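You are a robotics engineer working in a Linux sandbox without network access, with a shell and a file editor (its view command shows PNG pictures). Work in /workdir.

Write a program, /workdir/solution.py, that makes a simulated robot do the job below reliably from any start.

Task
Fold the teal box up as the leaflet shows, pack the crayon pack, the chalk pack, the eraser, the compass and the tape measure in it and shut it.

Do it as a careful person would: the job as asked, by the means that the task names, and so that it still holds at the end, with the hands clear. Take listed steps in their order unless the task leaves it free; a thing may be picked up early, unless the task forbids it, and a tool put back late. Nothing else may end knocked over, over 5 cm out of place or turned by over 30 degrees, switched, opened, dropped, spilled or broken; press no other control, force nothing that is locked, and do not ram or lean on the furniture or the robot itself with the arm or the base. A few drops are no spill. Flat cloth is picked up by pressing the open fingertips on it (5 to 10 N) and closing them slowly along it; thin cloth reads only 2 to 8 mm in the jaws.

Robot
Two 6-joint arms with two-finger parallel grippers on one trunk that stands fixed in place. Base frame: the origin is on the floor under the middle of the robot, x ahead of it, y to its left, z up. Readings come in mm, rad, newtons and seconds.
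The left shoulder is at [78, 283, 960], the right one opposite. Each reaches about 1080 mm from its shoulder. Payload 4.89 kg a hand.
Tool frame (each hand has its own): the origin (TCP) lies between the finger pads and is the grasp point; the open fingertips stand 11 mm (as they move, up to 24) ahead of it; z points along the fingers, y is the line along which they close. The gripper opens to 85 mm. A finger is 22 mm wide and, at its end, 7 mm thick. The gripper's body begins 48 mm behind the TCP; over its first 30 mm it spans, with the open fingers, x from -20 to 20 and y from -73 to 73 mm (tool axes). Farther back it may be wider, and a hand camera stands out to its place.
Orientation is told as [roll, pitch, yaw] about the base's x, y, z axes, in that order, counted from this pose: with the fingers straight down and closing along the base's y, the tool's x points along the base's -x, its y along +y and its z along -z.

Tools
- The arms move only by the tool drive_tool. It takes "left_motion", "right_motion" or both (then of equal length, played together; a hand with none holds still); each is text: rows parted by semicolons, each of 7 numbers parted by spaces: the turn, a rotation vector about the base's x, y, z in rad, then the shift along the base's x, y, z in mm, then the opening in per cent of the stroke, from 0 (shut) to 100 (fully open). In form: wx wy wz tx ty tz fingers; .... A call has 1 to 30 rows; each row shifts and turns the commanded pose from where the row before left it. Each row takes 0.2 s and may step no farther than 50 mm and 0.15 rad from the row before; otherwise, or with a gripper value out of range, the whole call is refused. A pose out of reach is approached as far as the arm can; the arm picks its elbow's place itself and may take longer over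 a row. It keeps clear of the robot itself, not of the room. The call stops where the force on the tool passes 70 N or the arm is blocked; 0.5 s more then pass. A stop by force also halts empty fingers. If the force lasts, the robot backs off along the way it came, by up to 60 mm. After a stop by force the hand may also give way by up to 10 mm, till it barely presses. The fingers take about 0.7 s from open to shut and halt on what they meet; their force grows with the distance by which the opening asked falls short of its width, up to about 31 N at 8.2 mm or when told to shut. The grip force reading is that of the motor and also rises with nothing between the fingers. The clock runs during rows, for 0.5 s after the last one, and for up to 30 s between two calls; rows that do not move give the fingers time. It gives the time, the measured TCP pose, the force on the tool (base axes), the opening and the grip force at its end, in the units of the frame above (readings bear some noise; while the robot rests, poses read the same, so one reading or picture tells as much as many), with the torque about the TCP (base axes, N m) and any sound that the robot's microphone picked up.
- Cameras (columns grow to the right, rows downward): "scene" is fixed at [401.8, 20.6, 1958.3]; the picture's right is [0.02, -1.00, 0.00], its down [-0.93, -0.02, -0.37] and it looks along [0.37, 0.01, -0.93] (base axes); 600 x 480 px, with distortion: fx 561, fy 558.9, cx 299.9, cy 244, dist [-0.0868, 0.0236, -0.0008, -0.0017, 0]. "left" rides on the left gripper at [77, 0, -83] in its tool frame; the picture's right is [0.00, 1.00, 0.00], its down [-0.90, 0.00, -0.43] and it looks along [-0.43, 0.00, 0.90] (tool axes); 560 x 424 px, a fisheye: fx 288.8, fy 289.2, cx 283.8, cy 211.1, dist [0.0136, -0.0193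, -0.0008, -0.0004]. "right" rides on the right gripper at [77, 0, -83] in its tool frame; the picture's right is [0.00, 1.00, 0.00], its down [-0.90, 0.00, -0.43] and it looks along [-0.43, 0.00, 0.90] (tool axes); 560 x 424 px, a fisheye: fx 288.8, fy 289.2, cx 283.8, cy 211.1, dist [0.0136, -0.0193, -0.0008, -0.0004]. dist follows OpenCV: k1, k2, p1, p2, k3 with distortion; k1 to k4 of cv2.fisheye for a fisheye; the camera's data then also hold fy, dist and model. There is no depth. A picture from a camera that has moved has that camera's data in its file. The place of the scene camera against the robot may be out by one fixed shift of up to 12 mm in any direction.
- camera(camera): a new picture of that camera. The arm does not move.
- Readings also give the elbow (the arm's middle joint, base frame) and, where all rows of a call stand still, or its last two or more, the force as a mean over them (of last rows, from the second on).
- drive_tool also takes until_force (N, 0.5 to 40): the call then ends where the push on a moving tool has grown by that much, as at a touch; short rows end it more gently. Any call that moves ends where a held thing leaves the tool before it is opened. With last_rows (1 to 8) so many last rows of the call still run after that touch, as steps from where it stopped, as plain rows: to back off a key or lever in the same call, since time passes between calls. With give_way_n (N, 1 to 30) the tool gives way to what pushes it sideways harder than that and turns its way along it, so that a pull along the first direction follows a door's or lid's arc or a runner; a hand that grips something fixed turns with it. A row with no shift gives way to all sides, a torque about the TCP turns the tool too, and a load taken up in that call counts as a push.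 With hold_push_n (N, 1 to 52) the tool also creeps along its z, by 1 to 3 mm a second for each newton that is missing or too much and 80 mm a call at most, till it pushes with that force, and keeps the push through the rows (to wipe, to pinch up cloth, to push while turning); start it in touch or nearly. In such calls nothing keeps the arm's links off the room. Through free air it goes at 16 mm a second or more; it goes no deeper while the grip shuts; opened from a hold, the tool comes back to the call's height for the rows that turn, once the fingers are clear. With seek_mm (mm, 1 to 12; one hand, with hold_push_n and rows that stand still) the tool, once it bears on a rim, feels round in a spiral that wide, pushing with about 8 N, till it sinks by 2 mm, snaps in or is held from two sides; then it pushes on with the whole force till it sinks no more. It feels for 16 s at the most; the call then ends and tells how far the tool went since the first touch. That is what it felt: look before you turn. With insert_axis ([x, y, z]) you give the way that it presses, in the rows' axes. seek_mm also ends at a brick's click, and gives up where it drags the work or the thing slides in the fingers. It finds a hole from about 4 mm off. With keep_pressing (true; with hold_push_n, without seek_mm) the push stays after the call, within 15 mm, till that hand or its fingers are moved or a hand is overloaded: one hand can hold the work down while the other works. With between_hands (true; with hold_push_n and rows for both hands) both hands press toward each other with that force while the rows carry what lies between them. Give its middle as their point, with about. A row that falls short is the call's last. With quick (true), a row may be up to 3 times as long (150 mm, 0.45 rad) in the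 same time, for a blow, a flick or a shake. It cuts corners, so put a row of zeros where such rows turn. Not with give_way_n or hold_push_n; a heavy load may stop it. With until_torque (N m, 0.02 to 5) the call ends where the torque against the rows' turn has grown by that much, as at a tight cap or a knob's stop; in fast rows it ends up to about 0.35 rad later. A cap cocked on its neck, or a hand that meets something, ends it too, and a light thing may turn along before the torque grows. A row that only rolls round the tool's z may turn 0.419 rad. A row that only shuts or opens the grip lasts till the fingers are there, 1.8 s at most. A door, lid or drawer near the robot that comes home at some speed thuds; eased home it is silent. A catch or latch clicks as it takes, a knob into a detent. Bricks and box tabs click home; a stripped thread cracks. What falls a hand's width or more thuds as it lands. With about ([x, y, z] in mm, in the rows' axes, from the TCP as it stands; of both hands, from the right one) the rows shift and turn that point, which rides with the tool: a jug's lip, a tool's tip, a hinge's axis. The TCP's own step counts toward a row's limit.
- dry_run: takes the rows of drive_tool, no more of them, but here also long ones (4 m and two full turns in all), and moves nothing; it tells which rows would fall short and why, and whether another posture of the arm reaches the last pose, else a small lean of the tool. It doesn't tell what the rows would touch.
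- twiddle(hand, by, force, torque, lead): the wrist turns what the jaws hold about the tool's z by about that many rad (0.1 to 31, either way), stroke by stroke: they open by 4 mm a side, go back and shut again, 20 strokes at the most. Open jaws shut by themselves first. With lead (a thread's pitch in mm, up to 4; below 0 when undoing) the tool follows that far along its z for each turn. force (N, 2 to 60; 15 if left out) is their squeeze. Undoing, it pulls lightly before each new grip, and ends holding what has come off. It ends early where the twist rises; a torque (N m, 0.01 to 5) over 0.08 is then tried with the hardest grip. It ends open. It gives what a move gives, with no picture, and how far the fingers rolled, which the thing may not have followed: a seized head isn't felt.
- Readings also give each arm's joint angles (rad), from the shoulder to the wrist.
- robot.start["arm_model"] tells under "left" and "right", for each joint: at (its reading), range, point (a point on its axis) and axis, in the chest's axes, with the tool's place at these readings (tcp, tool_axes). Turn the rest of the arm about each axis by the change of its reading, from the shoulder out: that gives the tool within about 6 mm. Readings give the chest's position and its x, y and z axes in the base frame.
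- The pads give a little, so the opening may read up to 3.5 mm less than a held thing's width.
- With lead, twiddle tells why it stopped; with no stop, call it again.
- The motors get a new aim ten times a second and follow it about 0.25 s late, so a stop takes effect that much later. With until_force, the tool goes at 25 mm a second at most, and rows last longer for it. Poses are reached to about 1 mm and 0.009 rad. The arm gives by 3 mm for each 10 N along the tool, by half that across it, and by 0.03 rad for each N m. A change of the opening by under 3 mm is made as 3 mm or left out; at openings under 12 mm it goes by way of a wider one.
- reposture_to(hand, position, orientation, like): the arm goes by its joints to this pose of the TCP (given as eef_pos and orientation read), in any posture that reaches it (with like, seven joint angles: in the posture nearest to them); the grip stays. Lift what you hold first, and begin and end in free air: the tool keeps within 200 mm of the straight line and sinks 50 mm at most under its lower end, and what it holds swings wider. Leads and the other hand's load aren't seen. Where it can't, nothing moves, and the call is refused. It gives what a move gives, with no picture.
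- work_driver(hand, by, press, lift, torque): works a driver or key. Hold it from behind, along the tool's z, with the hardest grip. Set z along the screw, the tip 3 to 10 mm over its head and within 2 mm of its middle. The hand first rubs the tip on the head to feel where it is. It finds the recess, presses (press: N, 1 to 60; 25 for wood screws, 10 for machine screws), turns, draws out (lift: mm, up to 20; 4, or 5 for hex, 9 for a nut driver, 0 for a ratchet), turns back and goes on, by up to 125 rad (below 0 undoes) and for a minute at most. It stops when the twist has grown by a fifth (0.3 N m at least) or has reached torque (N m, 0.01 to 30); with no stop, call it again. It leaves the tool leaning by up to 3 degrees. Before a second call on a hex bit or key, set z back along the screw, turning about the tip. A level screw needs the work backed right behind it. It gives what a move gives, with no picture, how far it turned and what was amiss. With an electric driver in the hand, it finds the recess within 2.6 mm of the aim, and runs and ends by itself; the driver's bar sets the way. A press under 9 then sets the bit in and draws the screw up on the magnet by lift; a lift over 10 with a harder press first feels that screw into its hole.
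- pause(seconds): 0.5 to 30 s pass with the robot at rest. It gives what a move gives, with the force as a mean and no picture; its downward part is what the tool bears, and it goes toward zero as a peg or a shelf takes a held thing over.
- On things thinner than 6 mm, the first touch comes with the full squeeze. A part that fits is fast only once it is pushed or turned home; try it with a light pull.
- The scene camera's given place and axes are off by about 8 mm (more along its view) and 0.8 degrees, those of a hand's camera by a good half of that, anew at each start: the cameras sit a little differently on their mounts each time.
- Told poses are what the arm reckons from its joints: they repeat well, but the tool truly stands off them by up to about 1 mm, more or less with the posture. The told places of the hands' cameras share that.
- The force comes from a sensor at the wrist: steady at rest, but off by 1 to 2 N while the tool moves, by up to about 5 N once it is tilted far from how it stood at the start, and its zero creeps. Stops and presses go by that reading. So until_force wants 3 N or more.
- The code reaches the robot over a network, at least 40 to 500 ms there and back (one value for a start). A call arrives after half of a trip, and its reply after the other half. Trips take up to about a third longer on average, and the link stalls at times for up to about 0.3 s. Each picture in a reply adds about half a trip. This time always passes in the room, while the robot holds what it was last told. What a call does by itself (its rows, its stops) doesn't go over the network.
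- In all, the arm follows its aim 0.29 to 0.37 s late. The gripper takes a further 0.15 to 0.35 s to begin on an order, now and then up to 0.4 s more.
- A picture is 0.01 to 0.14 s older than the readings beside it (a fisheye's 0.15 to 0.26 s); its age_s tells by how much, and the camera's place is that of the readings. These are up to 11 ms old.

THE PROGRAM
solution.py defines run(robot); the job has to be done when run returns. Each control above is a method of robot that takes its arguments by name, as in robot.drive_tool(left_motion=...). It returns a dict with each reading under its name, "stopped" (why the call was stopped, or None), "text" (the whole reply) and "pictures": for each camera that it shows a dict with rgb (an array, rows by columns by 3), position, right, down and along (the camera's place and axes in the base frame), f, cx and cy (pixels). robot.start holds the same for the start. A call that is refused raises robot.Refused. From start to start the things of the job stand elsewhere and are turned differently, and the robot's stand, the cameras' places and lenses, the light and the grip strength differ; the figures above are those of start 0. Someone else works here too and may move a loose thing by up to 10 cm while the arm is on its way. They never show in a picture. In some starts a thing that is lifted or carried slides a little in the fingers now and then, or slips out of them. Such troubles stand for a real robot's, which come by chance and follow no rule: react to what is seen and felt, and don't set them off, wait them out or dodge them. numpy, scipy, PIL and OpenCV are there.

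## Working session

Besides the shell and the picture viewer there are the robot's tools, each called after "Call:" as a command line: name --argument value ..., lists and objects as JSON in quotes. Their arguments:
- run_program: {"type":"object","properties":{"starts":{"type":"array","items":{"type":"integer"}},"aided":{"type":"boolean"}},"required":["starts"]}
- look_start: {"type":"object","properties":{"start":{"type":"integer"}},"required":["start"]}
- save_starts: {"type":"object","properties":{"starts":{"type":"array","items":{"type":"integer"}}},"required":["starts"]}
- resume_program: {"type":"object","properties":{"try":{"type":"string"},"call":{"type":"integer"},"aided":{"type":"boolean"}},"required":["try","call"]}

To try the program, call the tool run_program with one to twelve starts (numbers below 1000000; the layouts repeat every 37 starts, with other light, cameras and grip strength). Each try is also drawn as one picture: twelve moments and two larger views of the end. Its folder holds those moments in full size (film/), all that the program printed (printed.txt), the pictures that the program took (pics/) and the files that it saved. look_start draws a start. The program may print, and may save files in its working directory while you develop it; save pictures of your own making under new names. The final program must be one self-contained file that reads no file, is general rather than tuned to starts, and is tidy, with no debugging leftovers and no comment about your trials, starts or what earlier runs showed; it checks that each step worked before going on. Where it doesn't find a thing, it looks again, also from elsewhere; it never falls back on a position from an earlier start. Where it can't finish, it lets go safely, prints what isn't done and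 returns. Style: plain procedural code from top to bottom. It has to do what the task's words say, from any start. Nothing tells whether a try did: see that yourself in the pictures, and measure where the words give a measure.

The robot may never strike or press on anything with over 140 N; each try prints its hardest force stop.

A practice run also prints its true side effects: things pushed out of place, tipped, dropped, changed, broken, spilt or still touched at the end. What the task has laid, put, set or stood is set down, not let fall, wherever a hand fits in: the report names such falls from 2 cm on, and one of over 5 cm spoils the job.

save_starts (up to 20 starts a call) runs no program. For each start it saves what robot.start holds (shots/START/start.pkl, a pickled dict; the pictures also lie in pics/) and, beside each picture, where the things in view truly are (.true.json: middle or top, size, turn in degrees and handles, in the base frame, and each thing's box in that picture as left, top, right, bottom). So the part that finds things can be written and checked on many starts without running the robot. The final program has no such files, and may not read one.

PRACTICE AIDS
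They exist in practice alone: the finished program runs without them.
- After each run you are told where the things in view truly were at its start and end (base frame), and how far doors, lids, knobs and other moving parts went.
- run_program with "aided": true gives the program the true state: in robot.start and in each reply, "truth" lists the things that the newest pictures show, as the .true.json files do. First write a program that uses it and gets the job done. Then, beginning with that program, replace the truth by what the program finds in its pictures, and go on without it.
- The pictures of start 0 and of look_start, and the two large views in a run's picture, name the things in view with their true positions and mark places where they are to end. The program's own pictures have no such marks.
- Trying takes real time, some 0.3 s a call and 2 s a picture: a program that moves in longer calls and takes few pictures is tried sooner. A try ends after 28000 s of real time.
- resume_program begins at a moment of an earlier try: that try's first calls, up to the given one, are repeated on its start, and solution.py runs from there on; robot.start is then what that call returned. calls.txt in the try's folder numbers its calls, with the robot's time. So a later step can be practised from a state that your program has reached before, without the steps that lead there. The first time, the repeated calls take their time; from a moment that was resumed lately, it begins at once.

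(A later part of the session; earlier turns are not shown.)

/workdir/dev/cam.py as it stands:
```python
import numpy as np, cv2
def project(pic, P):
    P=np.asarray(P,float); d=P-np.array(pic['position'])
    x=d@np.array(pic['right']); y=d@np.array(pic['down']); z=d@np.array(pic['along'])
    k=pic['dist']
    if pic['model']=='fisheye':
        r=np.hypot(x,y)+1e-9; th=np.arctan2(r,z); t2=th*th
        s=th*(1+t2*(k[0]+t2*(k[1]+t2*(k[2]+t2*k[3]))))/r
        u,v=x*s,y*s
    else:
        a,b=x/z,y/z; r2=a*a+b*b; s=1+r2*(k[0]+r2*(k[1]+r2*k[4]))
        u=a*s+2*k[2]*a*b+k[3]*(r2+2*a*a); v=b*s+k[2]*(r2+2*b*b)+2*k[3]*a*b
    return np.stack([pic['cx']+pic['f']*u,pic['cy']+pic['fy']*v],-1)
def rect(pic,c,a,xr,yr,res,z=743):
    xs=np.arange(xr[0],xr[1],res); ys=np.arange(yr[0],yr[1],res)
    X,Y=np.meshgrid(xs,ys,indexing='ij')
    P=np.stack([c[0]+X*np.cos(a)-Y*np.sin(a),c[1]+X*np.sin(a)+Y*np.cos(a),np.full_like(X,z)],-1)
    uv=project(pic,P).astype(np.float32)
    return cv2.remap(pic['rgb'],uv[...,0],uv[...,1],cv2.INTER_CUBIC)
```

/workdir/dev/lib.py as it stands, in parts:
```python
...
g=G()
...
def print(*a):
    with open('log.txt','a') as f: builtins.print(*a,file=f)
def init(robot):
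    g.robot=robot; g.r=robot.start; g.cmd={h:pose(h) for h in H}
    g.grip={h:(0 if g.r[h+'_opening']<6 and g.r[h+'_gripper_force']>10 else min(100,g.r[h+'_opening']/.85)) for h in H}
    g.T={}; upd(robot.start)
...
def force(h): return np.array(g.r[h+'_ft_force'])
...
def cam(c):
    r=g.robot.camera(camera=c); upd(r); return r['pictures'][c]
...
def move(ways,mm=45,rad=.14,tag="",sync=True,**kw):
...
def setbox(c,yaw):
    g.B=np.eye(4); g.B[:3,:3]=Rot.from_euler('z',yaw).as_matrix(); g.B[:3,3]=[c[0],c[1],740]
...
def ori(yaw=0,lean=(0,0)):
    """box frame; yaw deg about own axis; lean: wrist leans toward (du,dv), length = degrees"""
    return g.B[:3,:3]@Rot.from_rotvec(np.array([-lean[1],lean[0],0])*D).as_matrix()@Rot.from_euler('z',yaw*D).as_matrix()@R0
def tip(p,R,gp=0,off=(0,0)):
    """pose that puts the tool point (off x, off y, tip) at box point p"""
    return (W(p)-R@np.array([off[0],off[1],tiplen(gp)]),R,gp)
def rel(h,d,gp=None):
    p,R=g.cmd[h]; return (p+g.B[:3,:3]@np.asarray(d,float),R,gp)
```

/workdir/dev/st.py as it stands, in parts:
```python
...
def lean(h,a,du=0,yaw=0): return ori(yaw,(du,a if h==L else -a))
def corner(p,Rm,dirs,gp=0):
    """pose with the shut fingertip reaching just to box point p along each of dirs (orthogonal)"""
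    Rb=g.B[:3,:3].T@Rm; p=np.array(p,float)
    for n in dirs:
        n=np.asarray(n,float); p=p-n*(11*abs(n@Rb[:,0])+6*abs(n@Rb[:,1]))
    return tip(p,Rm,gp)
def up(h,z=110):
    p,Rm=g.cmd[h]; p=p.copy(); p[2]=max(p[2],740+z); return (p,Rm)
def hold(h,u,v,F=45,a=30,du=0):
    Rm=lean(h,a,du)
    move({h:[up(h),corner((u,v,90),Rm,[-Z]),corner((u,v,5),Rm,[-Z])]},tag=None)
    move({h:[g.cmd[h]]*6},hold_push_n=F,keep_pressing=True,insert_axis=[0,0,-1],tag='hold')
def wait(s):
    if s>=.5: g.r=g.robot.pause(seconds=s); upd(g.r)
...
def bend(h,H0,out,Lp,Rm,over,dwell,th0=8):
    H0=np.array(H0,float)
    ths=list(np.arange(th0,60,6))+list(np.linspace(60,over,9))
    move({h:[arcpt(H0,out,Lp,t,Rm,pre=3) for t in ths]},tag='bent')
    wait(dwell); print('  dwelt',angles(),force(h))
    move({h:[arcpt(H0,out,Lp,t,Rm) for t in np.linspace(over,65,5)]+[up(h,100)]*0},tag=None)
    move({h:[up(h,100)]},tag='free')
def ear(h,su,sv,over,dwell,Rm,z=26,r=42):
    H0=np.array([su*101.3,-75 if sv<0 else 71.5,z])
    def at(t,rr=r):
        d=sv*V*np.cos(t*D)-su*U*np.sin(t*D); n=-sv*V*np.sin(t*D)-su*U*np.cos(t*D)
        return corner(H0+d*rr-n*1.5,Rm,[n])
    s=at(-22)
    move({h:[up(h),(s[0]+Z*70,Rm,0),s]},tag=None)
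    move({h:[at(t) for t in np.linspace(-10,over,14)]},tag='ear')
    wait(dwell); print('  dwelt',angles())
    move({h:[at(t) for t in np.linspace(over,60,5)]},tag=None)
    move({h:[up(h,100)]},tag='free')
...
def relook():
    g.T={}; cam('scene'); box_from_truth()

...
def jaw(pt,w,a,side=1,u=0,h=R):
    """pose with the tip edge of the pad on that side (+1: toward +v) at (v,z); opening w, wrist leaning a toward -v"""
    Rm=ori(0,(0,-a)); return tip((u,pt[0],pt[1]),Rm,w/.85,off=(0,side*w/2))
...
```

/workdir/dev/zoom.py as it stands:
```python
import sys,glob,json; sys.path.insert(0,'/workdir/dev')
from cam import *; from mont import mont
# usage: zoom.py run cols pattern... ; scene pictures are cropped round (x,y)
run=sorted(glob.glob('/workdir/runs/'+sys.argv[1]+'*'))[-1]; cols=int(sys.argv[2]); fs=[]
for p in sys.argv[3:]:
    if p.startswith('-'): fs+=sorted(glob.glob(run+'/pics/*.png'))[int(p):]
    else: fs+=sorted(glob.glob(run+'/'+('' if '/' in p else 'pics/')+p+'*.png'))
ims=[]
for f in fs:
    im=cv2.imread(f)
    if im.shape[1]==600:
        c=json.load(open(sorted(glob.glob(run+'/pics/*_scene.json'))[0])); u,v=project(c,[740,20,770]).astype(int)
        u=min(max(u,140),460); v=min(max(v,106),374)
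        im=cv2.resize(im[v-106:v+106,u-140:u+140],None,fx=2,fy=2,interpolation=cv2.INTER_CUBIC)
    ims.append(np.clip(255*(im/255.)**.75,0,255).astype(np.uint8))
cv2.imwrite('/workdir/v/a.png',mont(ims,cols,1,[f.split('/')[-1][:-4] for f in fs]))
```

View /workdir/v/a.png

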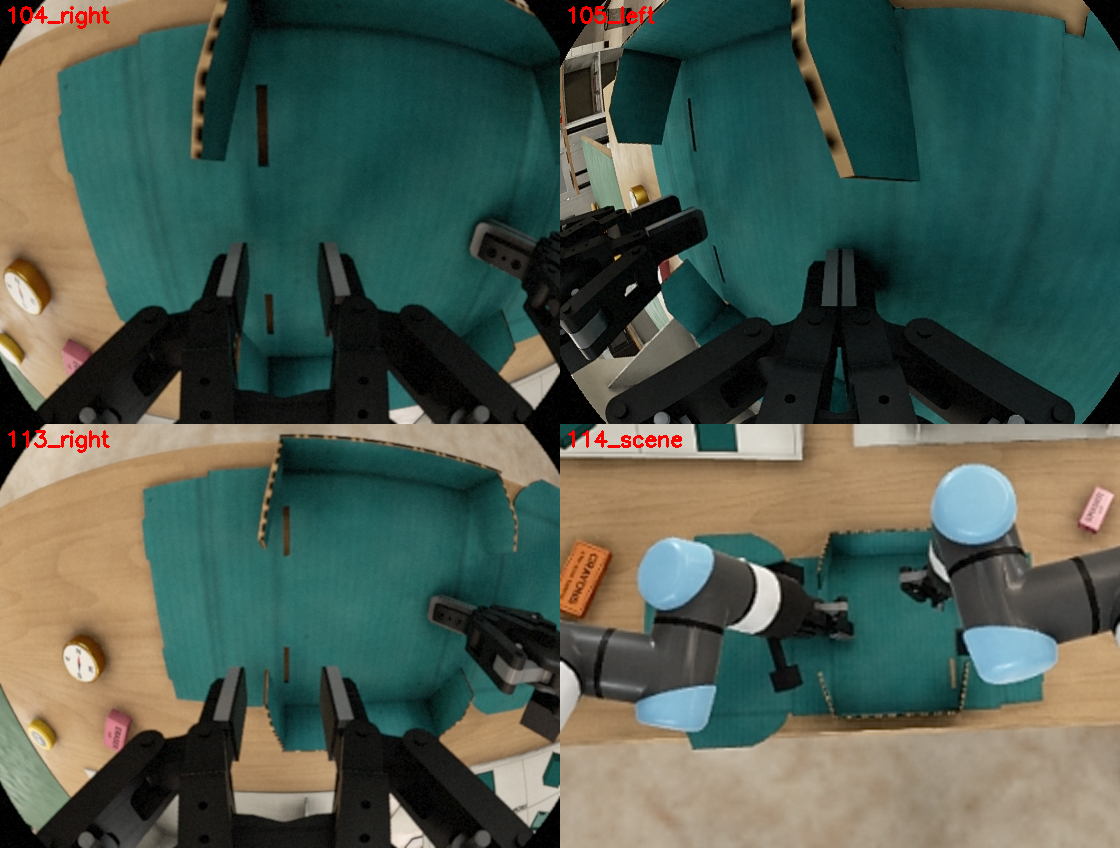

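```bash
cd /workdir && cat >> dev/st.py <<'E'
def crack2(h,H0,out,Lp,Rm,F=20,th=48,n=8,trace=False):
    H0=np.array(H0,float); Bm=g.B[:3,:3]
    move({h:[up(h),corner(H0+out*(Lp+6)+Z*80,Rm,[-out,-Z]),corner(H0+out*(Lp+6)+Z*5,Rm,[-out,-Z]),corner(H0+out*(Lp+6)-Z*.3,Rm,[-out,-Z]),corner(H0+out*(Lp-6)-Z*.3,Rm,[-out,-Z])]},tag='at',sync=False)
    for k in range(4):
        f=force(h)@(Bm@out)
        if f>F-3: break
        move({h:[rel(h,-out*min(5,(F-f)/2))]},tag='more',sync=False)
    p0=g.cmd[h][0]; r=Lp-F/2.9
    way=[(p0+Bm@(-out*r*(1-np.cos(t*D))+Z*(r*np.sin(t*D))),Rm) for t in np.linspace(th/n,th,n)]
    if trace:
        for w in way: move({h:[w]},tag='crack',sync=False)
    else: move({h:way},tag='crack',sync=False)
    move({h:[rel(h,(out*np.cos(th*D)+Z*np.sin(th*D))*14),corner(H0+out*(Lp+8)+Z*30,Rm,[-out,-Z]),corner(H0+out*(Lp+6)+Z*.5,Rm,[-out,-Z])]},tag='released')
E
cat > solution.py <<'E'
import sys; sys.path.insert(0,'/workdir/dev')
from st import *
def run(robot):
    init(robot); setbox((762.3,-54.4),.35*D)
    move({R:[tip((0,-200,130),ori(90))],L:[tip((0,100,130),lean(L,30))]},tag=None); relook()
    hold(L,0,50,30,a=35)
    Rm=ori(90); H0=np.array((0,-78.2,0)); out=-V; Lp=99.8; h=R
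    crack2(R,(0,-133,0),out,45,Rm,F=20,th=55,trace=True)
    for t in (8,14,20,27,34,41,48,55):
        move({h:[corner(H0+out*(98*np.cos(t*D)-3)+Z*(98*np.sin(t*D)-9),Rm,[V,-Z])]},tag=f'up{t}')
    for v,z in ((-120,76),(-100,79),(-82,80)):
        move({h:[corner((0,v,z),Rm,[V,-Z])]},tag=f'push{v}')
    wait(3)
    move({h:[corner((0,-150,80),Rm,[V,-Z])]},tag='back'); relook()
    if g.T['teal box front wall']['now']<20: return
    move({h:[jaw((-165,90),60,25)]},tag='turned')
    for v,z,w,a in ((-135,72,60,25),(-100,80,60,25),(-80,82,60,25),(-65,82,60,25),(-50,76,60,25),(-42,66,56,25),(-38,54,50,25),(-39,42,44,18),(-44,28,38,8),(-48,22,32,0)):
        move({h:[jaw((v,z),w,a)]},tag=f'roll{v},{z}')
    cam('right'); cam('left')
    for w in (26,20,14):
        move({h:[jaw((-79.7,20),w,0,-1)]},tag=f'close{w}')
    p=jaw((-79.7,20),9,0,-1)
    move({h:[(p[0],p[1],0)]*4},tag='pinch')
    move({h:[(p[0],p[1],40)]*4},tag='open')
    move({h:[up(h,130)]},tag='up')
    cam('right'); relook()
E
```

```text
(no output)
```

Call:
resume_program --try "012_start3" --call 50 --aided true

```text
start 3: the program ran to its end; ended at 206 s after 50 calls; force stops 0; side effects: kit box is still touched; kit box inner is still touched; picture: runs/018_start3/film.png
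truly, at the start (base frame, mm): teal box middle [812.0, -67.0, 741.0], turned 0.0 degrees; crayon pack middle [844.0, 332.0, 749.0], turned 158.0 degrees; teal box inside top [812.0, -66.0, 743.0], turned 0.0 degrees; chalk pack middle [738.0, 352.0, 750.0], turned -94.0 degrees; eraser middle [911.0, -321.0, 748.0], turned -29.0 degrees; compass middle [814.0, -328.0, 748.0], turned 69.0 degrees; tape measure middle [950.0, -482.0, 749.0], turned -7.0 degrees; teal box left lid wing middle [698.0, 132.0, 741.0], turned to 0.0 degrees (shut 90.0, open 0.0); teal box left back ear middle [687.0, 33.0, 741.0], turned to 0.0 degrees (shut 90.0, open 0.0); teal box left front ear middle [686.0, -169.0, 741.0], turned to -0.0 degrees (shut 90.0, open 0.0); teal box inner wall middle [811.0, -223.0, 741.0], turned to -0.0 degrees (shut 90.0, open 0.0); teal box wall top middle [811.0, -196.0, 741.0], turned to -0.0 degrees (shut 90.0, open 0.0); teal box left side middle [686.0, -67.0, 741.0], turned to 0.0 degrees (shut 90.0, open 0.0); teal box front wall middle [811.0, -168.0, 741.0], turned to -0.0 degrees (shut 90.0, open 0.0); teal box lid middle [813.0, 129.0, 741.0], turned to 0.0 degrees (shut 90.0, open 0.0); teal box lid flap middle [813.0, 220.0, 741.0], turned to 0.0 degrees (shut 90.0, open 0.0)
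truly, at the end (base frame, mm): teal box middle [765.0, -54.0, 741.0], turned 0.0 degrees; crayon pack middle [844.0, 332.0, 749.0], turned 158.0 degrees; teal box inside top [765.0, -52.0, 743.0], turned 0.0 degrees; chalk pack middle [738.0, 352.0, 750.0], turned -94.0 degrees; eraser middle [911.0, -321.0, 748.0], turned -29.0 degrees; compass middle [814.0, -328.0, 748.0], turned 69.0 degrees; tape measure middle [950.0, -482.0, 749.0], turned -7.0 degrees; teal box back wall middle [764.0, 47.0, 742.0], turned to 0.5 degrees (shut 90.0, open 0.0); teal box inner wall middle [765.0, -143.0, 818.0], turned to 15.2 degrees (shut 90.0, open 0.0); teal box wall top middle [765.0, -144.0, 791.0], turned to 4.2 degrees (shut 90.0, open 0.0); teal box right back ear middle [849.0, 27.0, 772.0], turned to 73.9 degrees (shut 90.0, open 0.0); teal box left back ear middle [680.0, 28.0, 772.0], turned to 72.2 degrees (shut 90.0, open 0.0); teal box front wall middle [765.0, -137.0, 765.0], turned to 74.7 degrees (shut 90.0, open 0.0); teal box left front ear middle [684.0, -130.0, 773.0], turned to 84.1 degrees (shut 90.0, open 0.0); teal box right front ear middle [846.0, -130.0, 773.0], turned to 84.0 degrees (shut 90.0, open 0.0); teal box right side middle [873.0, -54.0, 764.0], turned to 72.1 degrees (shut 90.0, open 0.0)
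truly, parts that move: teal box left lid wing turns from 90 (shut) to 0 (open) degrees: 0 at the start, 0 to 0 on the way, 0 at the end; teal box left back ear turns from 90 (shut) to 0 (open) degrees: 0 at the start, 0 to 72.2 on the way, 72.2 at the end; teal box left front ear turns from 90 (shut) to 0 (open) degrees: -0 at the start, -0 to 98.1 on the way, 84.1 at the end; teal box inner wall turns from 90 (shut) to 0 (open) degrees: -0 at the start, -0 to 34.5 on the way, 15.2 at the end; teal box wall top turns from 90 (shut) to 0 (open) degrees: -0 at the start, -3.6 to 15 on the way, 4.2 at the end; teal box left side turns from 90 (shut) to 0 (open) degrees: 0 at the start, 0 to 72.6 on the way, 72.4 at the end; teal box front wall turns from 90 (shut) to 0 (open) degrees: -0 at the start, -0.2 to 92.7 on the way, 74.7 at the end; teal box lid turns from 90 (shut) to 0 (open) degrees: 0 at the start, -0.4 to 0 on the way, -0.4 at the end
```

```bash
cd /workdir && dev/l '[LR]backear=[0-9-]+ | e\[[^]]*\]| box .*\] 0.0'; python3 dev/zoom.py 018 2 -4
```

```text
box [762.3 -54.3] 0.27469111086704817 7
[142] hold l: p[ 0.3 64.3 24. ] F[-7.6  1.  29.3] o0.0 Lfrontear=79 Lside=73 Rside=72
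[144] at r: p[   0.2 -188.2   24.9] F[  0.7 -16.3   2.8] o0.0 Lside=73 Rside=72
[146] more r: p[   0.4 -187.7   24.9] F[ -0.5 -18.7   2.4] o0.0 Lside=73 Rside=72
[147] crack r: p[   0.3 -187.1   28.5] F[ -0.1 -18.3   0.3] o0.0 frontwall=1 innerwall=1 Lside=73 Rside=72 walltop=1
[148] crack r: p[   0.4 -186.2   33.8] F[  1.9 -17.4   0.9] o0.0 frontwall=2 innerwall=3 Lside=73 Rside=72 walltop=3
[149] crack r: p[   0.5 -185.    38.3] F[ -0.7 -19.5   2. ] o0.0 frontwall=2 innerwall=6 Lside=73 Rside=72 walltop=6
[150] crack r: p[   0.4 -182.9   43.6] F[  0.4 -19.1   3.3] o0.0 innerwall=11 Lside=73 Rside=72 walltop=11
[151] crack r: p[   0.5 -181.1   47.8] F[ -0.1 -19.    4.4] o0.0 innerwall=14 Lside=73 Rside=72 walltop=14
[152] crack r: p[   0.6 -178.1   52.6] F[ -0.9 -19.7   6.9] o0.0 innerwall=20 Lfrontear=79 Lside=73 Rside=72 walltop=15
[153] crack r: p[   0.7 -175.    57.1] F[ -1.1 -17.9   9.5] o0.0 innerwall=26 Lfrontear=79 Lside=73 Rside=72 walltop=15
[154] crack r: p[   0.5 -170.7   61.4] F[ -2.5 -16.8  11.9] o0.0 innerwall=34 Lfrontear=79 Rfrontear=78 Rside=72 walltop=15
[157] released r: p[   0.7 -194.7   25.3] F[0.3 0.3 0. ] o0.0 frontwall=1 innerwall=12 Lside=73 Rside=72 walltop=1
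[158] up8 r: p[   0.7 -185.1   29.2] F[-0.7 -8.7  1.4] o0.0 innerwall=14 Lside=73 Rside=72 walltop=2
[159] up14 r: p[   0.7 -182.2   39.5] F[ 1.3 -5.2  0.3] o0.0 frontwall=1 innerwall=20 Lside=73 Rside=72 walltop=7
[160] up20 r: p[   0.8 -178.6   49.1] F[ 0.5 -4.6  0.3] o0.0 frontwall=6 innerwall=22 Lfrontear=79 Lside=73 Rside=72 walltop=8
[161] up27 r: p[   0.6 -173.6   59.9] F[ 0.6 -2.9 -0.7] o0.0 frontwall=11 innerwall=24 Lfrontear=79 Lside=73 Rside=72 walltop=10
[162] up34 r: p[   0.5 -166.8   69. ] F[ 1.4 -2.7 -0.9] o0.0 frontwall=15 innerwall=27 Lfrontear=79 Rfrontear=78 Rside=72 walltop=12
[163] up41 r: p[   0.2 -159.5   79.6] F[ 0.9 -2.3 -1.1] o0.0 frontwall=22 innerwall=27 Lfrontear=79 Rfrontear=78 Rside=72 walltop=12
[164] up48 r: p[   0.3 -151.6   87.7] F[ 0.6 -3.3  0.1] o0.0 frontwall=29 innerwall=27 Lfrontear=79 Rfrontear=78 Rside=72 walltop=12
[166] up55 r: p[   0.5 -141.8   95.7] F[ 0.6 -3.3  0.4] o0.0 frontwall=37 innerwall=27 Lfrontear=79 Rfrontear=78 Rside=72 walltop=12
[167] push-120 r: p[   0.7 -130.6  101. ] F[ 0.4 -3.   1.6] o0.0 frontwall=43 innerwall=30 Lfrontear=79 Rfrontear=78 Rside=72 walltop=13
[168] push-100 r: p[   0.1 -111.1  104. ] F[ 0.7 -3.1  2. ] o0.0 frontwall=58 innerwall=28 Lfrontear=79 Rfrontear=78 Rside=72 walltop=12
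[169] push-82 r: p[  0.8 -92.2 105.7] F[-0.1 -3.   2.7] o0.0 frontwall=73 innerwall=26 Lfrontear=84 Rfrontear=84 Rside=72 walltop=12
[174] back r: p[   0.1 -160.1  104.4] F[ 0.3 -0.   0.1] o0.0 frontwall=40 innerwall=14 Lside=73 Rside=72 walltop=3
box [764.2 -51.8] 0.15028185145667625 7
[178] turned r: p[   0.5 -198.4   94. ] F[ 0.9  0.7 -1.1] o60.1 frontwall=40 innerwall=14 Lside=73 Rside=72 walltop=3
[179] roll-135,72 r: p[  -0.  -168.8   75. ] F[ 1.1  0.5 -0.9] o59.5 frontwall=40 innerwall=14 Lfrontear=79 Rfrontear=78 Rside=72 walltop=3
[180] roll-100,80 r: p[   0.2 -133.4   83.5] F[ 0.7  0.2 -1.1] o59.5 frontwall=40 innerwall=14 Lfrontear=79 Rfrontear=78 Rside=72 walltop=3
[181] roll-80,82 r: p[  -0.3 -114.1   85.2] F[ 0.9  0.4 -1.1] o60.1 frontwall=42 innerwall=14 Lfrontear=79 Rfrontear=78 Rside=72 walltop=3
[182] roll-65,82 r: p[  0.2 -99.3  85.8] F[ 1.  -1.  -0.8] o60.1 frontwall=51 innerwall=15 Lfrontear=79 Rfrontear=78 Rside=72 walltop=4
[183] roll-50,76 r: p[  0.4 -84.2  79.6] F[ 1.3 -2.2 -0.8] o60.5 frontwall=63 innerwall=14 Lfrontear=80 Rfrontear=79 Rside=72 walltop=4
[185] roll-42,66 r: p[  0.6 -75.2  71.4] F[ 1.  -3.   0.4] o56.7 frontwall=72 innerwall=14 Lfrontear=83 Rfrontear=83 Rside=72 walltop=3
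[187] roll-38,54 r: p[  0.5 -69.1  61.9] F[ 1.4 -4.5  1.8] o50.5 frontwall=82 innerwall=14 Lfrontear=87 Rfrontear=87 Rside=72 walltop=3
[189] roll-39,42 r: p[  0.2 -66.2  55.3] F[ 1.4 -5.   2.4] o45.3 frontwall=86 innerwall=14 Lfrontear=88 Rfrontear=88 Rside=72 walltop=3
[191] roll-44,28 r: p[  0.8 -64.9  51.4] F[-0.3 -3.9 10.3] o39.1 frontwall=86 innerwall=19 Lfrontear=88 Rfrontear=88 Rside=72 walltop=6
[192] roll-48,22 r: p[  0.9 -63.5  49.1] F[-1.9 -3.2 10.2] o33.2 frontwall=90 innerwall=22 Lfrontear=91 Rfrontear=91 Rside=72 walltop=7
[195] close26 r: p[  1.  -66.   49.9] F[-2.2 -3.5 14.3] o27.6 frontwall=90 innerwall=22 Lfrontear=91 Lside=72 Rfrontear=91 Rside=72 walltop=4
[197] close20 r: p[  1.  -68.5  50.9] F[-2.2 -4.5 15.3] o22.0 frontwall=90 innerwall=20 Lfrontear=91 Lside=72 Rfrontear=91 Rside=72 walltop=2
[198] close14 r: p[  1.1 -71.5  51.9] F[-1.2 -5.4 16.8] o15.5 frontwall=90 innerwall=17 Lfrontear=90 Lside=72 Rfrontear=90 Rside=72 walltop=1
[200] pinch r: p[  1.2 -76.3  53.5] F[ -4.7 -10.3  20.4] o4.3 frontwall=93 innerwall=7 Lfrontear=98 Lside=72 Rfrontear=98 Rside=72 walltop=-4
[203] open r: p[  1.6 -77.6  53.3] F[ 0.4 -0.8  0.3] o34.1 frontwall=75 innerwall=16 Lfrontear=84 Lside=72 Rfrontear=84 Rside=72 walltop=4
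[204] up r: p[  0.2 -73.6 120.7] F[ 0.3  0.1 -0.6] o34.1 frontwall=75 innerwall=15 Lfrontear=84 Lside=72 Rfrontear=84 Rside=72 walltop=4
box [764.7 -52.2] 0.16078221846818772 5
```

```bash
cd /workdir && cut -c1-110 runs/018*/calls.txt | sed -n '48,82p'
```

```text
48 131.2 s camera
49 132.9 s drive_tool
50 133.2 s camera
51 136.8 s drive_tool
52 137.0 s camera
53 140.0 s drive_tool
54 142.1 s drive_tool
55 144.4 s drive_tool
56 145.5 s drive_tool
57 146.6 s drive_tool
58 147.7 s drive_tool
59 148.8 s drive_tool
60 149.9 s drive_tool
61 151.0 s drive_tool
62 152.1 s drive_tool
63 153.2 s drive_tool
64 154.3 s drive_tool
65 156.7 s drive_tool
66 157.8 s drive_tool
67 158.9 s drive_tool
68 160.1 s drive_tool
69 161.2 s drive_tool
70 162.3 s drive_tool
71 163.4 s drive_tool
72 164.5 s drive_tool
73 165.6 s drive_tool
74 166.7 s drive_tool
75 167.8 s drive_tool
76 168.9 s drive_tool
77 172.7 s pause
78 174.0 s drive_tool
79 174.3 s camera
80 177.8 s drive_tool
81 179.0 s drive_tool
82 180.1 s drive_tool
```

```bash
cd /workdir && cat > solution.py <<'E'
import sys; sys.path.insert(0,'/workdir/dev')
from st import *
def run(robot):
    init(robot); setbox((764.2,-51.8),.15*D)
    move({R:[jaw((-86,78),0,25)]},tag='turned')
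    move({R:[jaw((-80,78),0,25)]},tag='turned')
    for v,z,w,a in ((-80,80,30,25),(-78,80,60,25),(-65,81,60,25),(-55,77,60,25),(-47,70,58,25),(-42,62,54,25),(-39,54,50,25),(-39,44,45,20),(-41,35,41,12),(-44,28,37,6),(-48,22,32,0)):
        move({R:[jaw((v,z),w,a)]},tag=f'roll{v},{z}')
    cam('right'); cam('left')
    for w in (26,20,14):
        move({R:[jaw((-79.7,20),w,0,-1)]},tag=f'close{w}')
    p=jaw((-79.7,20),9,0,-1)
    move({R:[(p[0],p[1],0)]*4},tag='pinch'); print(g.r['text'].split('chest axes')[-1])
    move({R:[(p[0],p[1],40)]*4},tag='open')
    move({R:[up(R,150)]},tag='up')
    cam('right'); relook()
E
```

```text
(no output)
```

Call:
resume_program --try "018_start3" --call 76 --aided true

```text
start 3: the program ran to its end; ended at 206 s after 23 calls; force stops 0; side effects: kit box is still touched; picture: runs/019_start3/film.png
truly, at the start (base frame, mm): teal box middle [812.0, -67.0, 741.0], turned 0.0 degrees; crayon pack middle [844.0, 332.0, 749.0], turned 158.0 degrees; teal box inside top [812.0, -66.0, 743.0], turned 0.0 degrees; chalk pack middle [738.0, 352.0, 750.0], turned -94.0 degrees; eraser middle [911.0, -321.0, 748.0], turned -29.0 degrees; compass middle [814.0, -328.0, 748.0], turned 69.0 degrees; tape measure middle [950.0, -482.0, 749.0], turned -7.0 degrees; teal box left lid wing middle [698.0, 132.0, 741.0], turned to 0.0 degrees (shut 90.0, open 0.0); teal box left back ear middle [687.0, 33.0, 741.0], turned to 0.0 degrees (shut 90.0, open 0.0); teal box left front ear middle [686.0, -169.0, 741.0], turned to -0.0 degrees (shut 90.0, open 0.0); teal box inner wall middle [811.0, -223.0, 741.0], turned to -0.0 degrees (shut 90.0, open 0.0); teal box wall top middle [811.0, -196.0, 741.0], turned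 to -0.0 degrees (shut 90.0, open 0.0); teal box left side middle [686.0, -67.0, 741.0], turned to 0.0 degrees (shut 90.0, open 0.0); teal box front wall middle [811.0, -168.0, 741.0], turned to -0.0 degrees (shut 90.0, open 0.0); teal box lid middle [813.0, 129.0, 741.0], turned to 0.0 degrees (shut 90.0, open 0.0); teal box lid flap middle [813.0, 220.0, 741.0], turned to 0.0 degrees (shut 90.0, open 0.0)
truly, at the end (base frame, mm): teal box middle [765.0, -54.0, 741.0], turned 0.0 degrees; crayon pack middle [844.0, 332.0, 749.0], turned 158.0 degrees; teal box inside top [765.0, -52.0, 743.0], turned 0.0 degrees; chalk pack middle [738.0, 352.0, 750.0], turned -94.0 degrees; eraser middle [911.0, -321.0, 748.0], turned -29.0 degrees; compass middle [814.0, -328.0, 748.0], turned 69.0 degrees; tape measure middle [950.0, -482.0, 749.0], turned -7.0 degrees; teal box back wall middle [764.0, 47.0, 742.0], turned to 0.4 degrees (shut 90.0, open 0.0); teal box inner wall middle [765.0, -154.0, 810.0], turned to 38.8 degrees (shut 90.0, open 0.0); teal box right back ear middle [846.0, 27.0, 770.0], turned to 73.9 degrees (shut 90.0, open 0.0); teal box left back ear middle [683.0, 27.0, 770.0], turned to 72.2 degrees (shut 90.0, open 0.0); teal box wall top middle [765.0, -159.0, 784.0], turned to 12.1 degrees (shut 90.0, open 0.0); teal box right side middle [871.0, -54.0, 765.0], turned to 77.3 degrees (shut 90.0, open 0.0); teal box left side middle [658.0, -54.0, 765.0], turned to 77.3 degrees (shut 90.0, open 0.0); teal box front wall middle [765.0, -144.0, 761.0], turned to 55.0 degrees (shut 90.0, open 0.0); teal box lid middle [764.0, 142.0, 742.0], turned to -0.5 degrees (shut 90.0, open 0.0)
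truly, parts that move: teal box left lid wing turns from 90 (shut) to 0 (open) degrees: 0 at the start, 0 to 0 on the way, 0 at the end; teal box left back ear turns from 90 (shut) to 0 (open) degrees: 0 at the start, 0 to 72.2 on the way, 72.2 at the end; teal box left front ear turns from 90 (shut) to 0 (open) degrees: -0 at the start, -0 to 119.1 on the way, 78.9 at the end; teal box inner wall turns from 90 (shut) to 0 (open) degrees: -0 at the start, -0 to 72.5 on the way, 38.8 at the end; teal box wall top turns from 90 (shut) to 0 (open) degrees: -0 at the start, -0 to 27 on the way, 12.1 at the end; teal box left side turns from 90 (shut) to 0 (open) degrees: 0 at the start, 0 to 77.3 on the way, 77.3 at the end; teal box front wall turns from 90 (shut) to 0 (open) degrees: -0 at the start, -0.2 to 96.9 on the way, 55 at the end; teal box lid turns from 90 (shut) to 0 (open) degrees: 0 at the start, -0.5 to 0 on the way, -0.5 at the end
```

```bash
cd /workdir && dev/l '[LR]backear=[0-9-]+ | e\[[^]]*\]| box .*\] 0.0'; python3 dev/zoom.py 019 2 -4
```

```text
[172] turned r: p[  0.3 -96.6 100.1] F[ 1.3 -0.9  0. ] o0.0 frontwall=80 innerwall=20 Lfrontear=86 Rfrontear=86 Rside=72 walltop=7
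[173] turned r: p[  0.3 -90.5  99.8] F[ 2.2 -1.1 -0.1] o0.0 frontwall=84 innerwall=20 Lfrontear=87 Rfrontear=87 Rside=72 walltop=7
[175] roll-80,80 r: p[  -0.6 -102.9   93.8] F[ 0.2 -0.7  0.1] o30.1 frontwall=85 innerwall=19 Lfrontear=88 Rfrontear=88 Rside=72 walltop=7
[177] roll-78,80 r: p[   0.  -112.8   83.3] F[ 1.3 -1.  -1. ] o59.5 frontwall=87 innerwall=18 Lfrontear=89 Rfrontear=89 Rside=72 walltop=6
[178] roll-65,81 r: p[ -0.1 -99.7  84.2] F[ 0.2 -1.5 -0.1] o60.1 frontwall=92 innerwall=19 Lfrontear=96 Rfrontear=96 Rside=72 walltop=8
[179] roll-55,77 r: p[  0.1 -89.8  81.4] F[ 1.3 -1.5  1.5] o60.8 frontwall=95 innerwall=24 Lfrontear=106 Rfrontear=106 Rside=72 walltop=11
[181] roll-47,70 r: p[  0.4 -80.8  76.1] F[ 0.7 -1.3  4.2] o59.2 frontwall=96 innerwall=32 Lfrontear=112 Rfrontear=111 Rside=72 walltop=16
[182] roll-42,62 r: p[  0.4 -74.4  71.6] F[-0.7 -1.1  7.4] o56.1 frontwall=97 innerwall=36 Lfrontear=114 Rfrontear=114 Rside=72 walltop=25
[184] roll-39,54 r: p[  0.7 -68.7  68.8] F[-1.8  1.4 14.9] o53.9 frontwall=97 innerwall=42 Lfrontear=117 Rfrontear=117 Rside=73 walltop=26
[186] roll-39,44 r: p[  0.6 -63.4  68. ] F[-3.   8.3 23.1] o50.5 frontwall=96 innerwall=49 Lfrontear=119 Rfrontear=119 Rside=75 walltop=27
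[187] roll-41,35 r: p[  1.3 -65.7  58.1] F[ 1.1 -2.5 10.8] o46.5 frontwall=94 innerwall=44 Lfrontear=107 Rfrontear=107 Rside=76 walltop=23
[188] roll-44,28 r: p[  1.4 -65.4  54. ] F[ 2.4 -5.4 12.6] o43.1 frontwall=94 innerwall=47 Lfrontear=107 Rfrontear=107 Rside=75 walltop=24
[190] roll-48,22 r: p[  1.4 -64.3  53. ] F[-0.2 -4.9 16.4] o41.5 frontwall=94 innerwall=57 Lfrontear=107 Rfrontear=107 Rside=76 walltop=19
[192] close26 r: p[  1.4 -65.3  52. ] F[ 0.8 -0.5 18.2] o41.5 frontwall=92 innerwall=59 Lfrontear=106 Lside=76 Rfrontear=106 Rside=76 walltop=20
[193] close20 r: p[  1.3 -67.7  51.2] F[ 2.8  1.8 15.1] o40.9 frontwall=89 innerwall=64 Lfrontear=102 Lside=76 Rfrontear=102 Rside=76 walltop=20
[194] close14 r: p[  1.3 -70.   50.9] F[ 2.7  2.4 13.8] o40.0 frontwall=86 innerwall=68 Lfrontear=98 Lside=77 Rfrontear=98 Rside=77 walltop=19
[196] pinch r: p[  1.4 -73.2  50.7] F[ 1.9  1.3 14. ] o40.0 frontwall=83 innerwall=72 Lfrontear=94 Lside=77 Rfrontear=93 Rside=77 walltop=19
: [[1.0, 0.0, 0.0011], [0.0, 1.0, -0.0001], [-0.0011, 0.0001, 1.0]]
[203] open r: p[  1.9 -72.9  54.8] F[-2.7 -0.4  5. ] o39.1 frontwall=84 innerwall=65 Lfrontear=89 Lside=77 Rfrontear=89 Rside=77 walltop=20 stopped in row 2 (right hand): the held thing left the tool; the commanded pose is now the
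[204] up r: p[  1.1 -72.9 147.8] F[ 0.6  0.7 -0.4] o34.4 frontwall=55 innerwall=39 Lfrontear=79 Lside=77 Rfrontear=79 Rside=77 walltop=12
box [764.6 -52.1] 0.18499930587350724 7
```

View /workdir/v/a.png

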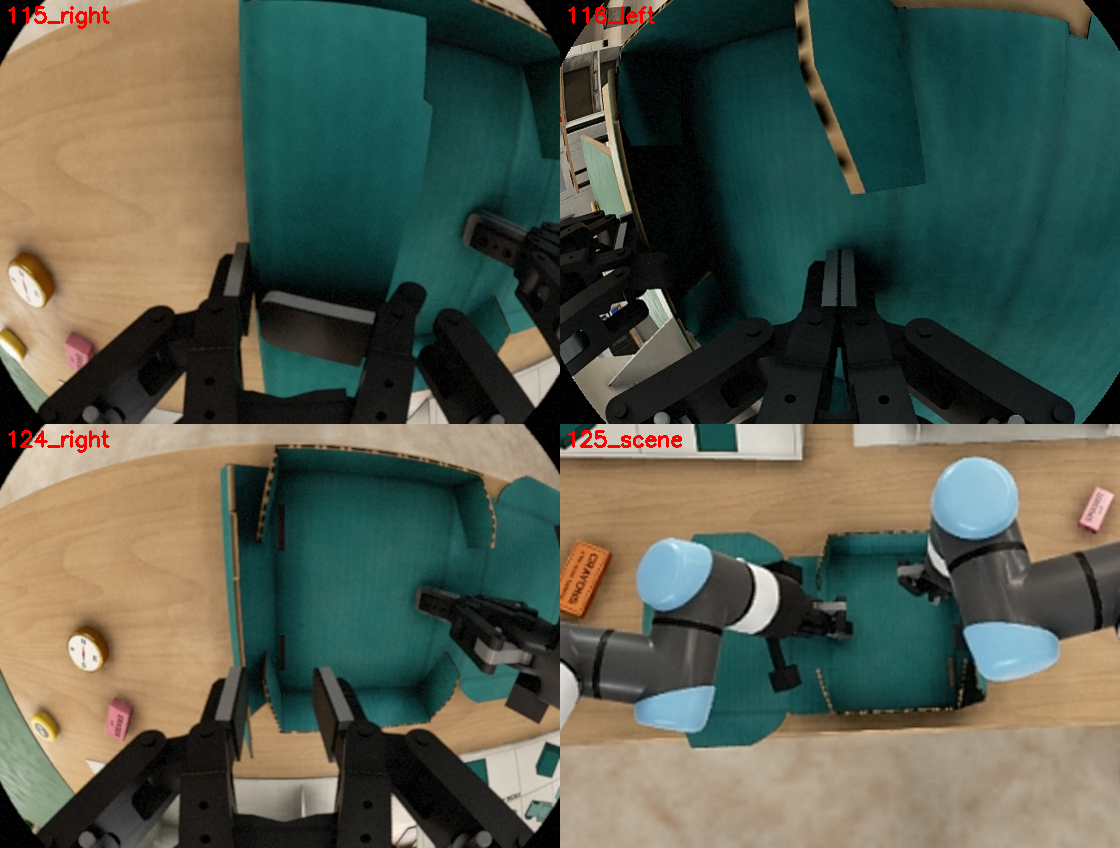

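```bash
cd /workdir && cut -c1-60 runs/012*/calls.txt | head -12; cat > solution.py <<'E'
import sys; sys.path.insert(0,'/workdir/dev')
from st import *
def run(robot):
    init(robot); setbox((758.5,-54),.34*D); relook()
    hold(L,-10,15)
    Rm=lean(R,25)
    crack2(R,(101.3,-15,0),U,49,Rm,F=22,th=50); 
    bend(R,(101.3,-15,0),U,49,Rm,160,10); relook()
    H0=np.array((-101.3,-15,0))
    move({R:[corner(H0-U*56+Z*80,Rm,[U,-Z]),corner(H0-U*56-Z*6,Rm,[U,-Z]),corner(H0-U*45-Z*6,Rm,[U,-Z])]},tag='near')
    bend(R,H0,-U,49,Rm,160,10,th0=15); relook()
    ear(R,-1,-1,140,1,lean(R,8)); ear(R,1,-1,140,1,lean(R,8)); relook()
    move({L:[up(L,150)]},tag=None)
    hold(R,0,-15,25); relook()
    ear(L,-1,1,155,3,lean(L,8)); ear(L,1,1,155,3,lean(L,8)); relook()
    move({R:[up(R,150)]},tag='end');relook()
E
sed -i 's/s=at(-22)/s=at(-35)/' dev/st.py
```

```text
1 3.2 s drive_tool
2 6.5 s drive_tool
3 8.0 s drive_tool
4 8.3 s camera
5 11.1 s drive_tool
6 13.2 s drive_tool
7 16.6 s drive_tool
8 18.4 s drive_tool
9 19.5 s drive_tool
10 22.6 s drive_tool
11 24.1 s drive_tool
12 28.6 s drive_tool
```

Call:
resume_program --try "012_start3" --call 4 --aided true

```text
start 3: the program ran to its end; ended at 125 s after 49 calls; force stops 0; side effects: none; picture: runs/020_start3/film.png
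truly, at the start (base frame, mm): teal box middle [812.0, -67.0, 741.0], turned 0.0 degrees; crayon pack middle [844.0, 332.0, 749.0], turned 158.0 degrees; teal box inside top [812.0, -66.0, 743.0], turned 0.0 degrees; chalk pack middle [738.0, 352.0, 750.0], turned -94.0 degrees; eraser middle [911.0, -321.0, 748.0], turned -29.0 degrees; compass middle [814.0, -328.0, 748.0], turned 69.0 degrees; tape measure middle [950.0, -482.0, 749.0], turned -7.0 degrees; teal box left lid wing middle [698.0, 132.0, 741.0], turned to 0.0 degrees (shut 90.0, open 0.0); teal box left back ear middle [687.0, 33.0, 741.0], turned to 0.0 degrees (shut 90.0, open 0.0); teal box left front ear middle [686.0, -169.0, 741.0], turned to -0.0 degrees (shut 90.0, open 0.0); teal box inner wall middle [811.0, -223.0, 741.0], turned to -0.0 degrees (shut 90.0, open 0.0); teal box wall top middle [811.0, -196.0, 741.0], turned to -0.0 degrees (shut 90.0, open 0.0); teal box left side middle [686.0, -67.0, 741.0], turned to 0.0 degrees (shut 90.0, open 0.0); teal box front wall middle [811.0, -168.0, 741.0], turned to -0.0 degrees (shut 90.0, open 0.0); teal box lid middle [813.0, 129.0, 741.0], turned to 0.0 degrees (shut 90.0, open 0.0); teal box lid flap middle [813.0, 220.0, 741.0], turned to 0.0 degrees (shut 90.0, open 0.0)
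truly, at the end (base frame, mm): teal box middle [762.0, -56.0, 742.0], turned 0.0 degrees; crayon pack middle [844.0, 332.0, 749.0], turned 158.0 degrees; teal box inside top [762.0, -54.0, 743.0], turned 0.0 degrees; chalk pack middle [738.0, 352.0, 750.0], turned -94.0 degrees; eraser middle [911.0, -321.0, 748.0], turned -29.0 degrees; compass middle [814.0, -328.0, 748.0], turned 69.0 degrees; tape measure middle [950.0, -482.0, 749.0], turned -7.0 degrees; teal box right back ear middle [887.0, 45.0, 742.0], turned to 0.2 degrees (shut 90.0, open 0.0); teal box back wall middle [761.0, 45.0, 742.0], turned to 0.0 degrees (shut 90.0, open 0.0); teal box right lid wing middle [876.0, 144.0, 742.0], turned to 0.1 degrees (shut 90.0, open 0.0); teal box left front ear middle [688.0, -136.0, 768.0], turned to 76.9 degrees (shut 90.0, open 0.0); teal box lid middle [761.0, 141.0, 742.0], turned to -0.0 degrees (shut 90.0, open 0.0); teal box left side middle [659.0, -56.0, 766.0], turned to 85.5 degrees (shut 90.0, open 0.0); teal box front wall middle [763.0, -156.0, 742.0], turned to 0.0 degrees (shut 90.0, open 0.0); teal box right side middle [888.0, -55.0, 742.0], turned to 0.8 degrees (shut 90.0, open 0.0); teal box left back ear middle [685.0, 18.0, 767.0], turned to 86.9 degrees (shut 90.0, open 0.0)
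truly, parts that move: teal box left lid wing turns from 90 (shut) to 0 (open) degrees: 0 at the start, 0 to 0.1 on the way, 0.1 at the end; teal box left back ear turns from 90 (shut) to 0 (open) degrees: 0 at the start, -57.3 to 151.5 on the way, 86.9 at the end; teal box left front ear turns from 90 (shut) to 0 (open) degrees: -0 at the start, -57.4 to 139.9 on the way, 76.9 at the end; teal box inner wall turns from 90 (shut) to 0 (open) degrees: -0 at the start, -0 to -0 on the way, -0 at the end; teal box wall top turns from 90 (shut) to 0 (open) degrees: -0 at the start, -0 to 0.4 on the way, 0.4 at the end; teal box left side turns from 90 (shut) to 0 (open) degrees: 0 at the start, 0 to 154.2 on the way, 85.5 at the end; teal box front wall turns from 90 (shut) to 0 (open) degrees: -0 at the start, -0 to -0 on the way, 0 at the end; teal box lid turns from 90 (shut) to 0 (open) degrees: 0 at the start, -0.1 to 0 on the way, -0 at the end
```

```bash
cd /workdir && dev/l ' e\[[^]]*\]| box .*\] 0.0| o0.0'
```

```text
box [758.5 -54. ] 0.3386545544449174 11
[14] hold l: p[-9.5 27.5 24.5] F[-12.4   4.6  43.3] 
[17] at r: p[159.5 -25.4  27.3] F[16.7  2.7 -0.1] Rside=1
[18] more r: p[152.  -24.9  26.7] F[2.  1.3 1.8] 
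[19] more r: p[147.5 -25.4  26.6] F[3.  0.4 3. ] 
[20] more r: p[142.6 -25.   26.8] F[2.8 1.3 2.7] 
[21] more r: p[137.7 -25.   26.7] F[3.3 0.8 3.2] 
[25] crack r: p[123.4 -24.4  56.1] F[ 0.8  0.4 -0.8] 
[26] released r: p[168.  -25.3  25.4] F[ 0.9  0.8 -0.4] 
[31] bent r: p[ 75.4 -24.4  41.2] F[ 0.8  0.6 -0.6] Rside=1
  dwelt Rside=1 [ 0.8  0.5 -0.3]
[44] free r: p[135.1 -24.7  99. ] F[ 0.8  0.8 -1.1] Rside=1
box [759.6 -54.3] 0.41659573247306486 11
[48] near r: p[-159.4  -24.7   18. ] F[-9.8 -1.9  1.3] Rside=1
[52] bent r: p[-76.5 -25.   48.1] F[-13.1  -1.6  16.8] Lbackear=-24 Lfrontear=-24 Lside=147 Rside=1
  dwelt Lbackear=-57 Lfrontear=-57 Lside=154 Rside=1 [-2.1  0.   5.7]
[66] free r: p[-133.5  -24.7   99.4] F[ 0.8  0.5 -1.2] Lbackear=-31 Lfrontear=-31 Lside=92 Rside=1
box [760.8 -54.3] 0.4210690372691524 9
[72] ear r: p[-63.4 -54.   49.5] F[ 0.9 -0.6 -0.2] Lbackear=-31 Lfrontear=140 Lside=89 Rside=1
  dwelt Lbackear=-31 Lfrontear=140 Lside=89 Rside=1
[77] free r: p[ -70.2 -109.1   99.1] F[ 0.2 -0.  -0.4] Lbackear=-31 Lfrontear=77 Lside=86 Rside=1
[83] ear r: p[ 63.5 -54.2  49.7] F[ 0.2 -0.2 -0.2] Lbackear=-31 Lfrontear=77 Lside=86 Rside=1
  dwelt Lbackear=-31 Lfrontear=77 Lside=86 Rside=1
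[88] free r: p[  71.1 -109.    99.7] F[ 0.2  0.1 -0.4] Lbackear=-31 Lfrontear=77 Lside=86 Rside=1
box [761.2 -54.4] 0.45889157054816454 9
[95] hold r: p[  0.2 -26.2  24.4] F[-6.6 -0.3 24.8] Lbackear=-31 Lfrontear=77 Lside=86 Rside=1
box [761.3 -53.9] 0.33464632808124734 9
[103] ear l: p[-70.2  42.9  50.9] F[0.8 1.5 0.1] Lbackear=152 Lfrontear=77 Lside=88 Rside=1
  dwelt Lbackear=151 Lfrontear=77 Lside=87 Rside=1
[110] free l: p[-70.8 106.  100.6] F[ 0.8  0.6 -0.4] Lbackear=87 Lfrontear=77 Lside=86 Rside=1
[116] ear l: p[70.8 43.  51.3] F[-0.1  1.   0.1] Lbackear=87 Lfrontear=77 Lside=86 Rside=1
  dwelt Lbackear=87 Lfrontear=77 Lside=86 Rside=1
[123] free l: p[ 71.5 105.9 101. ] F[ 0.4 -0.2 -0.1] Lbackear=87 Lfrontear=77 Lside=86 Rside=1
box [762.3 -54. ] 0.291378814640145 9
[125] end r: p[ -0.9 -26.9 137.7] F[ 1.2  0.6 -1.5] Lbackear=87 Lfrontear=77 Lside=86 Rside=1
box [762.2 -54. ] 0.342359008776707 9
```

```bash
cd /workdir && python3 - <<'E'
s=open('dev/st.py').read()
s=s.replace("""corner(H0+out*(Lp+6)-Z*.3,Rm,[-out,-Z]),corner(H0+out*(Lp-6)-Z*.3,Rm,[-out,-Z])]},tag='at',sync=False)""","""*[corner(H0+out*(Lp+6)-Z*.8,Rm,[-out,-Z])]*4,corner(H0+out*(Lp)-Z*.8,Rm,[-out,-Z]),corner(H0+out*(Lp-7)-Z*.8,Rm,[-out,-Z])]},tag='at',sync=False)""")
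s=s.replace("s=at(-35)","s=at(-48)").replace("np.linspace(-10,over,14)","np.linspace(-30,over,15)")
s+='''
def front_up():
    Rm=ori(90); H0=np.array((0,-78.2,0)); out=-V; h=R
    crack2(R,(0,-133,0),out,45,Rm,F=20,th=55)
    move({h:[corner(H0+out*(98*np.cos(t*D)-3)+Z*(98*np.sin(t*D)-9),Rm,[V,-Z]) for t in (8,14,20,27,34,41,48,55)]+[corner((0,v,z),Rm,[V,-Z]) for v,z in ((-120,76),(-100,79),(-82,80))]},tag='up')
    move({R:[jaw((-84,78),0,25)]},tag='turned')
'''
open('dev/st.py','w').write(s)
s=open('solution.py').read()
s=s.replace("    move({R:[up(R,150)]},tag='end');relook()\n","""    move({R:[up(R,150),tip((0,-200,130),ori(90))]},tag=None)
    hold(L,0,45,30,a=35); relook()
    front_up()
    for v,z,w,a in ((-78,80,60,25),(-65,81,60,25),(-55,77,60,25),(-47,70,58,25),(-42,62,54,25),(-39,54,50,25),(-39,44,45,20),(-41,35,41,12),(-44,28,37,6),(-48,22,32,0)):
        move({R:[jaw((v,z),w,a)]},tag=f'roll{v},{z}')
    cam('right'); cam('left')
    for w in (26,20,14):
        move({R:[jaw((-79.7,20),w,0,-1)]},tag=f'close{w}')
    p=jaw((-79.7,20),9,0,-1)
    move({R:[(p[0],p[1],0)]*4},tag='pinch'); print(g.r['text'].split('chest axes')[-1])
    move({R:[(p[0],p[1],40)]*4},tag='open')
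    move({R:[up(R,150)]},tag='up')
    cam('right'); relook()
""")
open('solution.py','w').write(s)
E
```

```text
(no output)
```

Call:
resume_program --try "012_start3" --call 4 --aided true

```text
start 3: the program ran to its end; ended at 174 s after 72 calls; force stops 0; side effects: kit box is still touched; picture: runs/021_start3/film.png
truly, at the start (base frame, mm): teal box middle [812.0, -67.0, 741.0], turned 0.0 degrees; crayon pack middle [844.0, 332.0, 749.0], turned 158.0 degrees; teal box inside top [812.0, -66.0, 743.0], turned 0.0 degrees; chalk pack middle [738.0, 352.0, 750.0], turned -94.0 degrees; eraser middle [911.0, -321.0, 748.0], turned -29.0 degrees; compass middle [814.0, -328.0, 748.0], turned 69.0 degrees; tape measure middle [950.0, -482.0, 749.0], turned -7.0 degrees; teal box left lid wing middle [698.0, 132.0, 741.0], turned to 0.0 degrees (shut 90.0, open 0.0); teal box left back ear middle [687.0, 33.0, 741.0], turned to 0.0 degrees (shut 90.0, open 0.0); teal box left front ear middle [686.0, -169.0, 741.0], turned to -0.0 degrees (shut 90.0, open 0.0); teal box inner wall middle [811.0, -223.0, 741.0], turned to -0.0 degrees (shut 90.0, open 0.0); teal box wall top middle [811.0, -196.0, 741.0], turned to -0.0 degrees (shut 90.0, open 0.0); teal box left side middle [686.0, -67.0, 741.0], turned to 0.0 degrees (shut 90.0, open 0.0); teal box front wall middle [811.0, -168.0, 741.0], turned to -0.0 degrees (shut 90.0, open 0.0); teal box lid middle [813.0, 129.0, 741.0], turned to 0.0 degrees (shut 90.0, open 0.0); teal box lid flap middle [813.0, 220.0, 741.0], turned to 0.0 degrees (shut 90.0, open 0.0)
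truly, at the end (base frame, mm): teal box middle [765.0, -55.0, 741.0], turned 0.0 degrees; crayon pack middle [844.0, 332.0, 749.0], turned 158.0 degrees; teal box inside top [765.0, -53.0, 743.0], turned 0.0 degrees; chalk pack middle [738.0, 352.0, 750.0], turned -94.0 degrees; eraser middle [911.0, -321.0, 748.0], turned -29.0 degrees; compass middle [814.0, -328.0, 748.0], turned 69.0 degrees; tape measure middle [950.0, -482.0, 749.0], turned -7.0 degrees; teal box back wall middle [764.0, 46.0, 742.0], turned to 0.4 degrees (shut 90.0, open 0.0); teal box left back ear middle [689.0, 19.0, 766.0], turned to 86.9 degrees (shut 90.0, open 0.0); teal box right back ear middle [840.0, 20.0, 766.0], turned to 85.9 degrees (shut 90.0, open 0.0); teal box inner wall middle [765.0, -142.0, 797.0], turned to 71.3 degrees (shut 90.0, open 0.0); teal box wall top middle [765.0, -162.0, 783.0], turned to 28.4 degrees (shut 90.0, open 0.0); teal box left side middle [662.0, -55.0, 766.0], turned to 87.9 degrees (shut 90.0, open 0.0); teal box right side middle [867.0, -55.0, 766.0], turned to 87.9 degrees (shut 90.0, open 0.0); teal box front wall middle [765.0, -147.0, 761.0], turned to 51.8 degrees (shut 90.0, open 0.0); teal box lid middle [764.0, 141.0, 742.0], turned to -0.4 degrees (shut 90.0, open 0.0)
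truly, parts that move: teal box left lid wing turns from 90 (shut) to 0 (open) degrees: 0 at the start, 0 to 0.1 on the way, 0.1 at the end; teal box left back ear turns from 90 (shut) to 0 (open) degrees: 0 at the start, -56.6 to 151.5 on the way, 86.9 at the end; teal box left front ear turns from 90 (shut) to 0 (open) degrees: -0 at the start, -56.6 to 138.6 on the way, 85.7 at the end; teal box inner wall turns from 90 (shut) to 0 (open) degrees: -0 at the start, -0 to 124 on the way, 71.3 at the end; teal box wall top turns from 90 (shut) to 0 (open) degrees: -0 at the start, -0 to 57.4 on the way, 28.4 at the end; teal box left side turns from 90 (shut) to 0 (open) degrees: 0 at the start, 0 to 154 on the way, 87.9 at the end; teal box front wall turns from 90 (shut) to 0 (open) degrees: -0 at the start, -0.2 to 91.3 on the way, 51.8 at the end; teal box lid turns from 90 (shut) to 0 (open) degrees: 0 at the start, -0.4 to 0 on the way, -0.4 at the end
```

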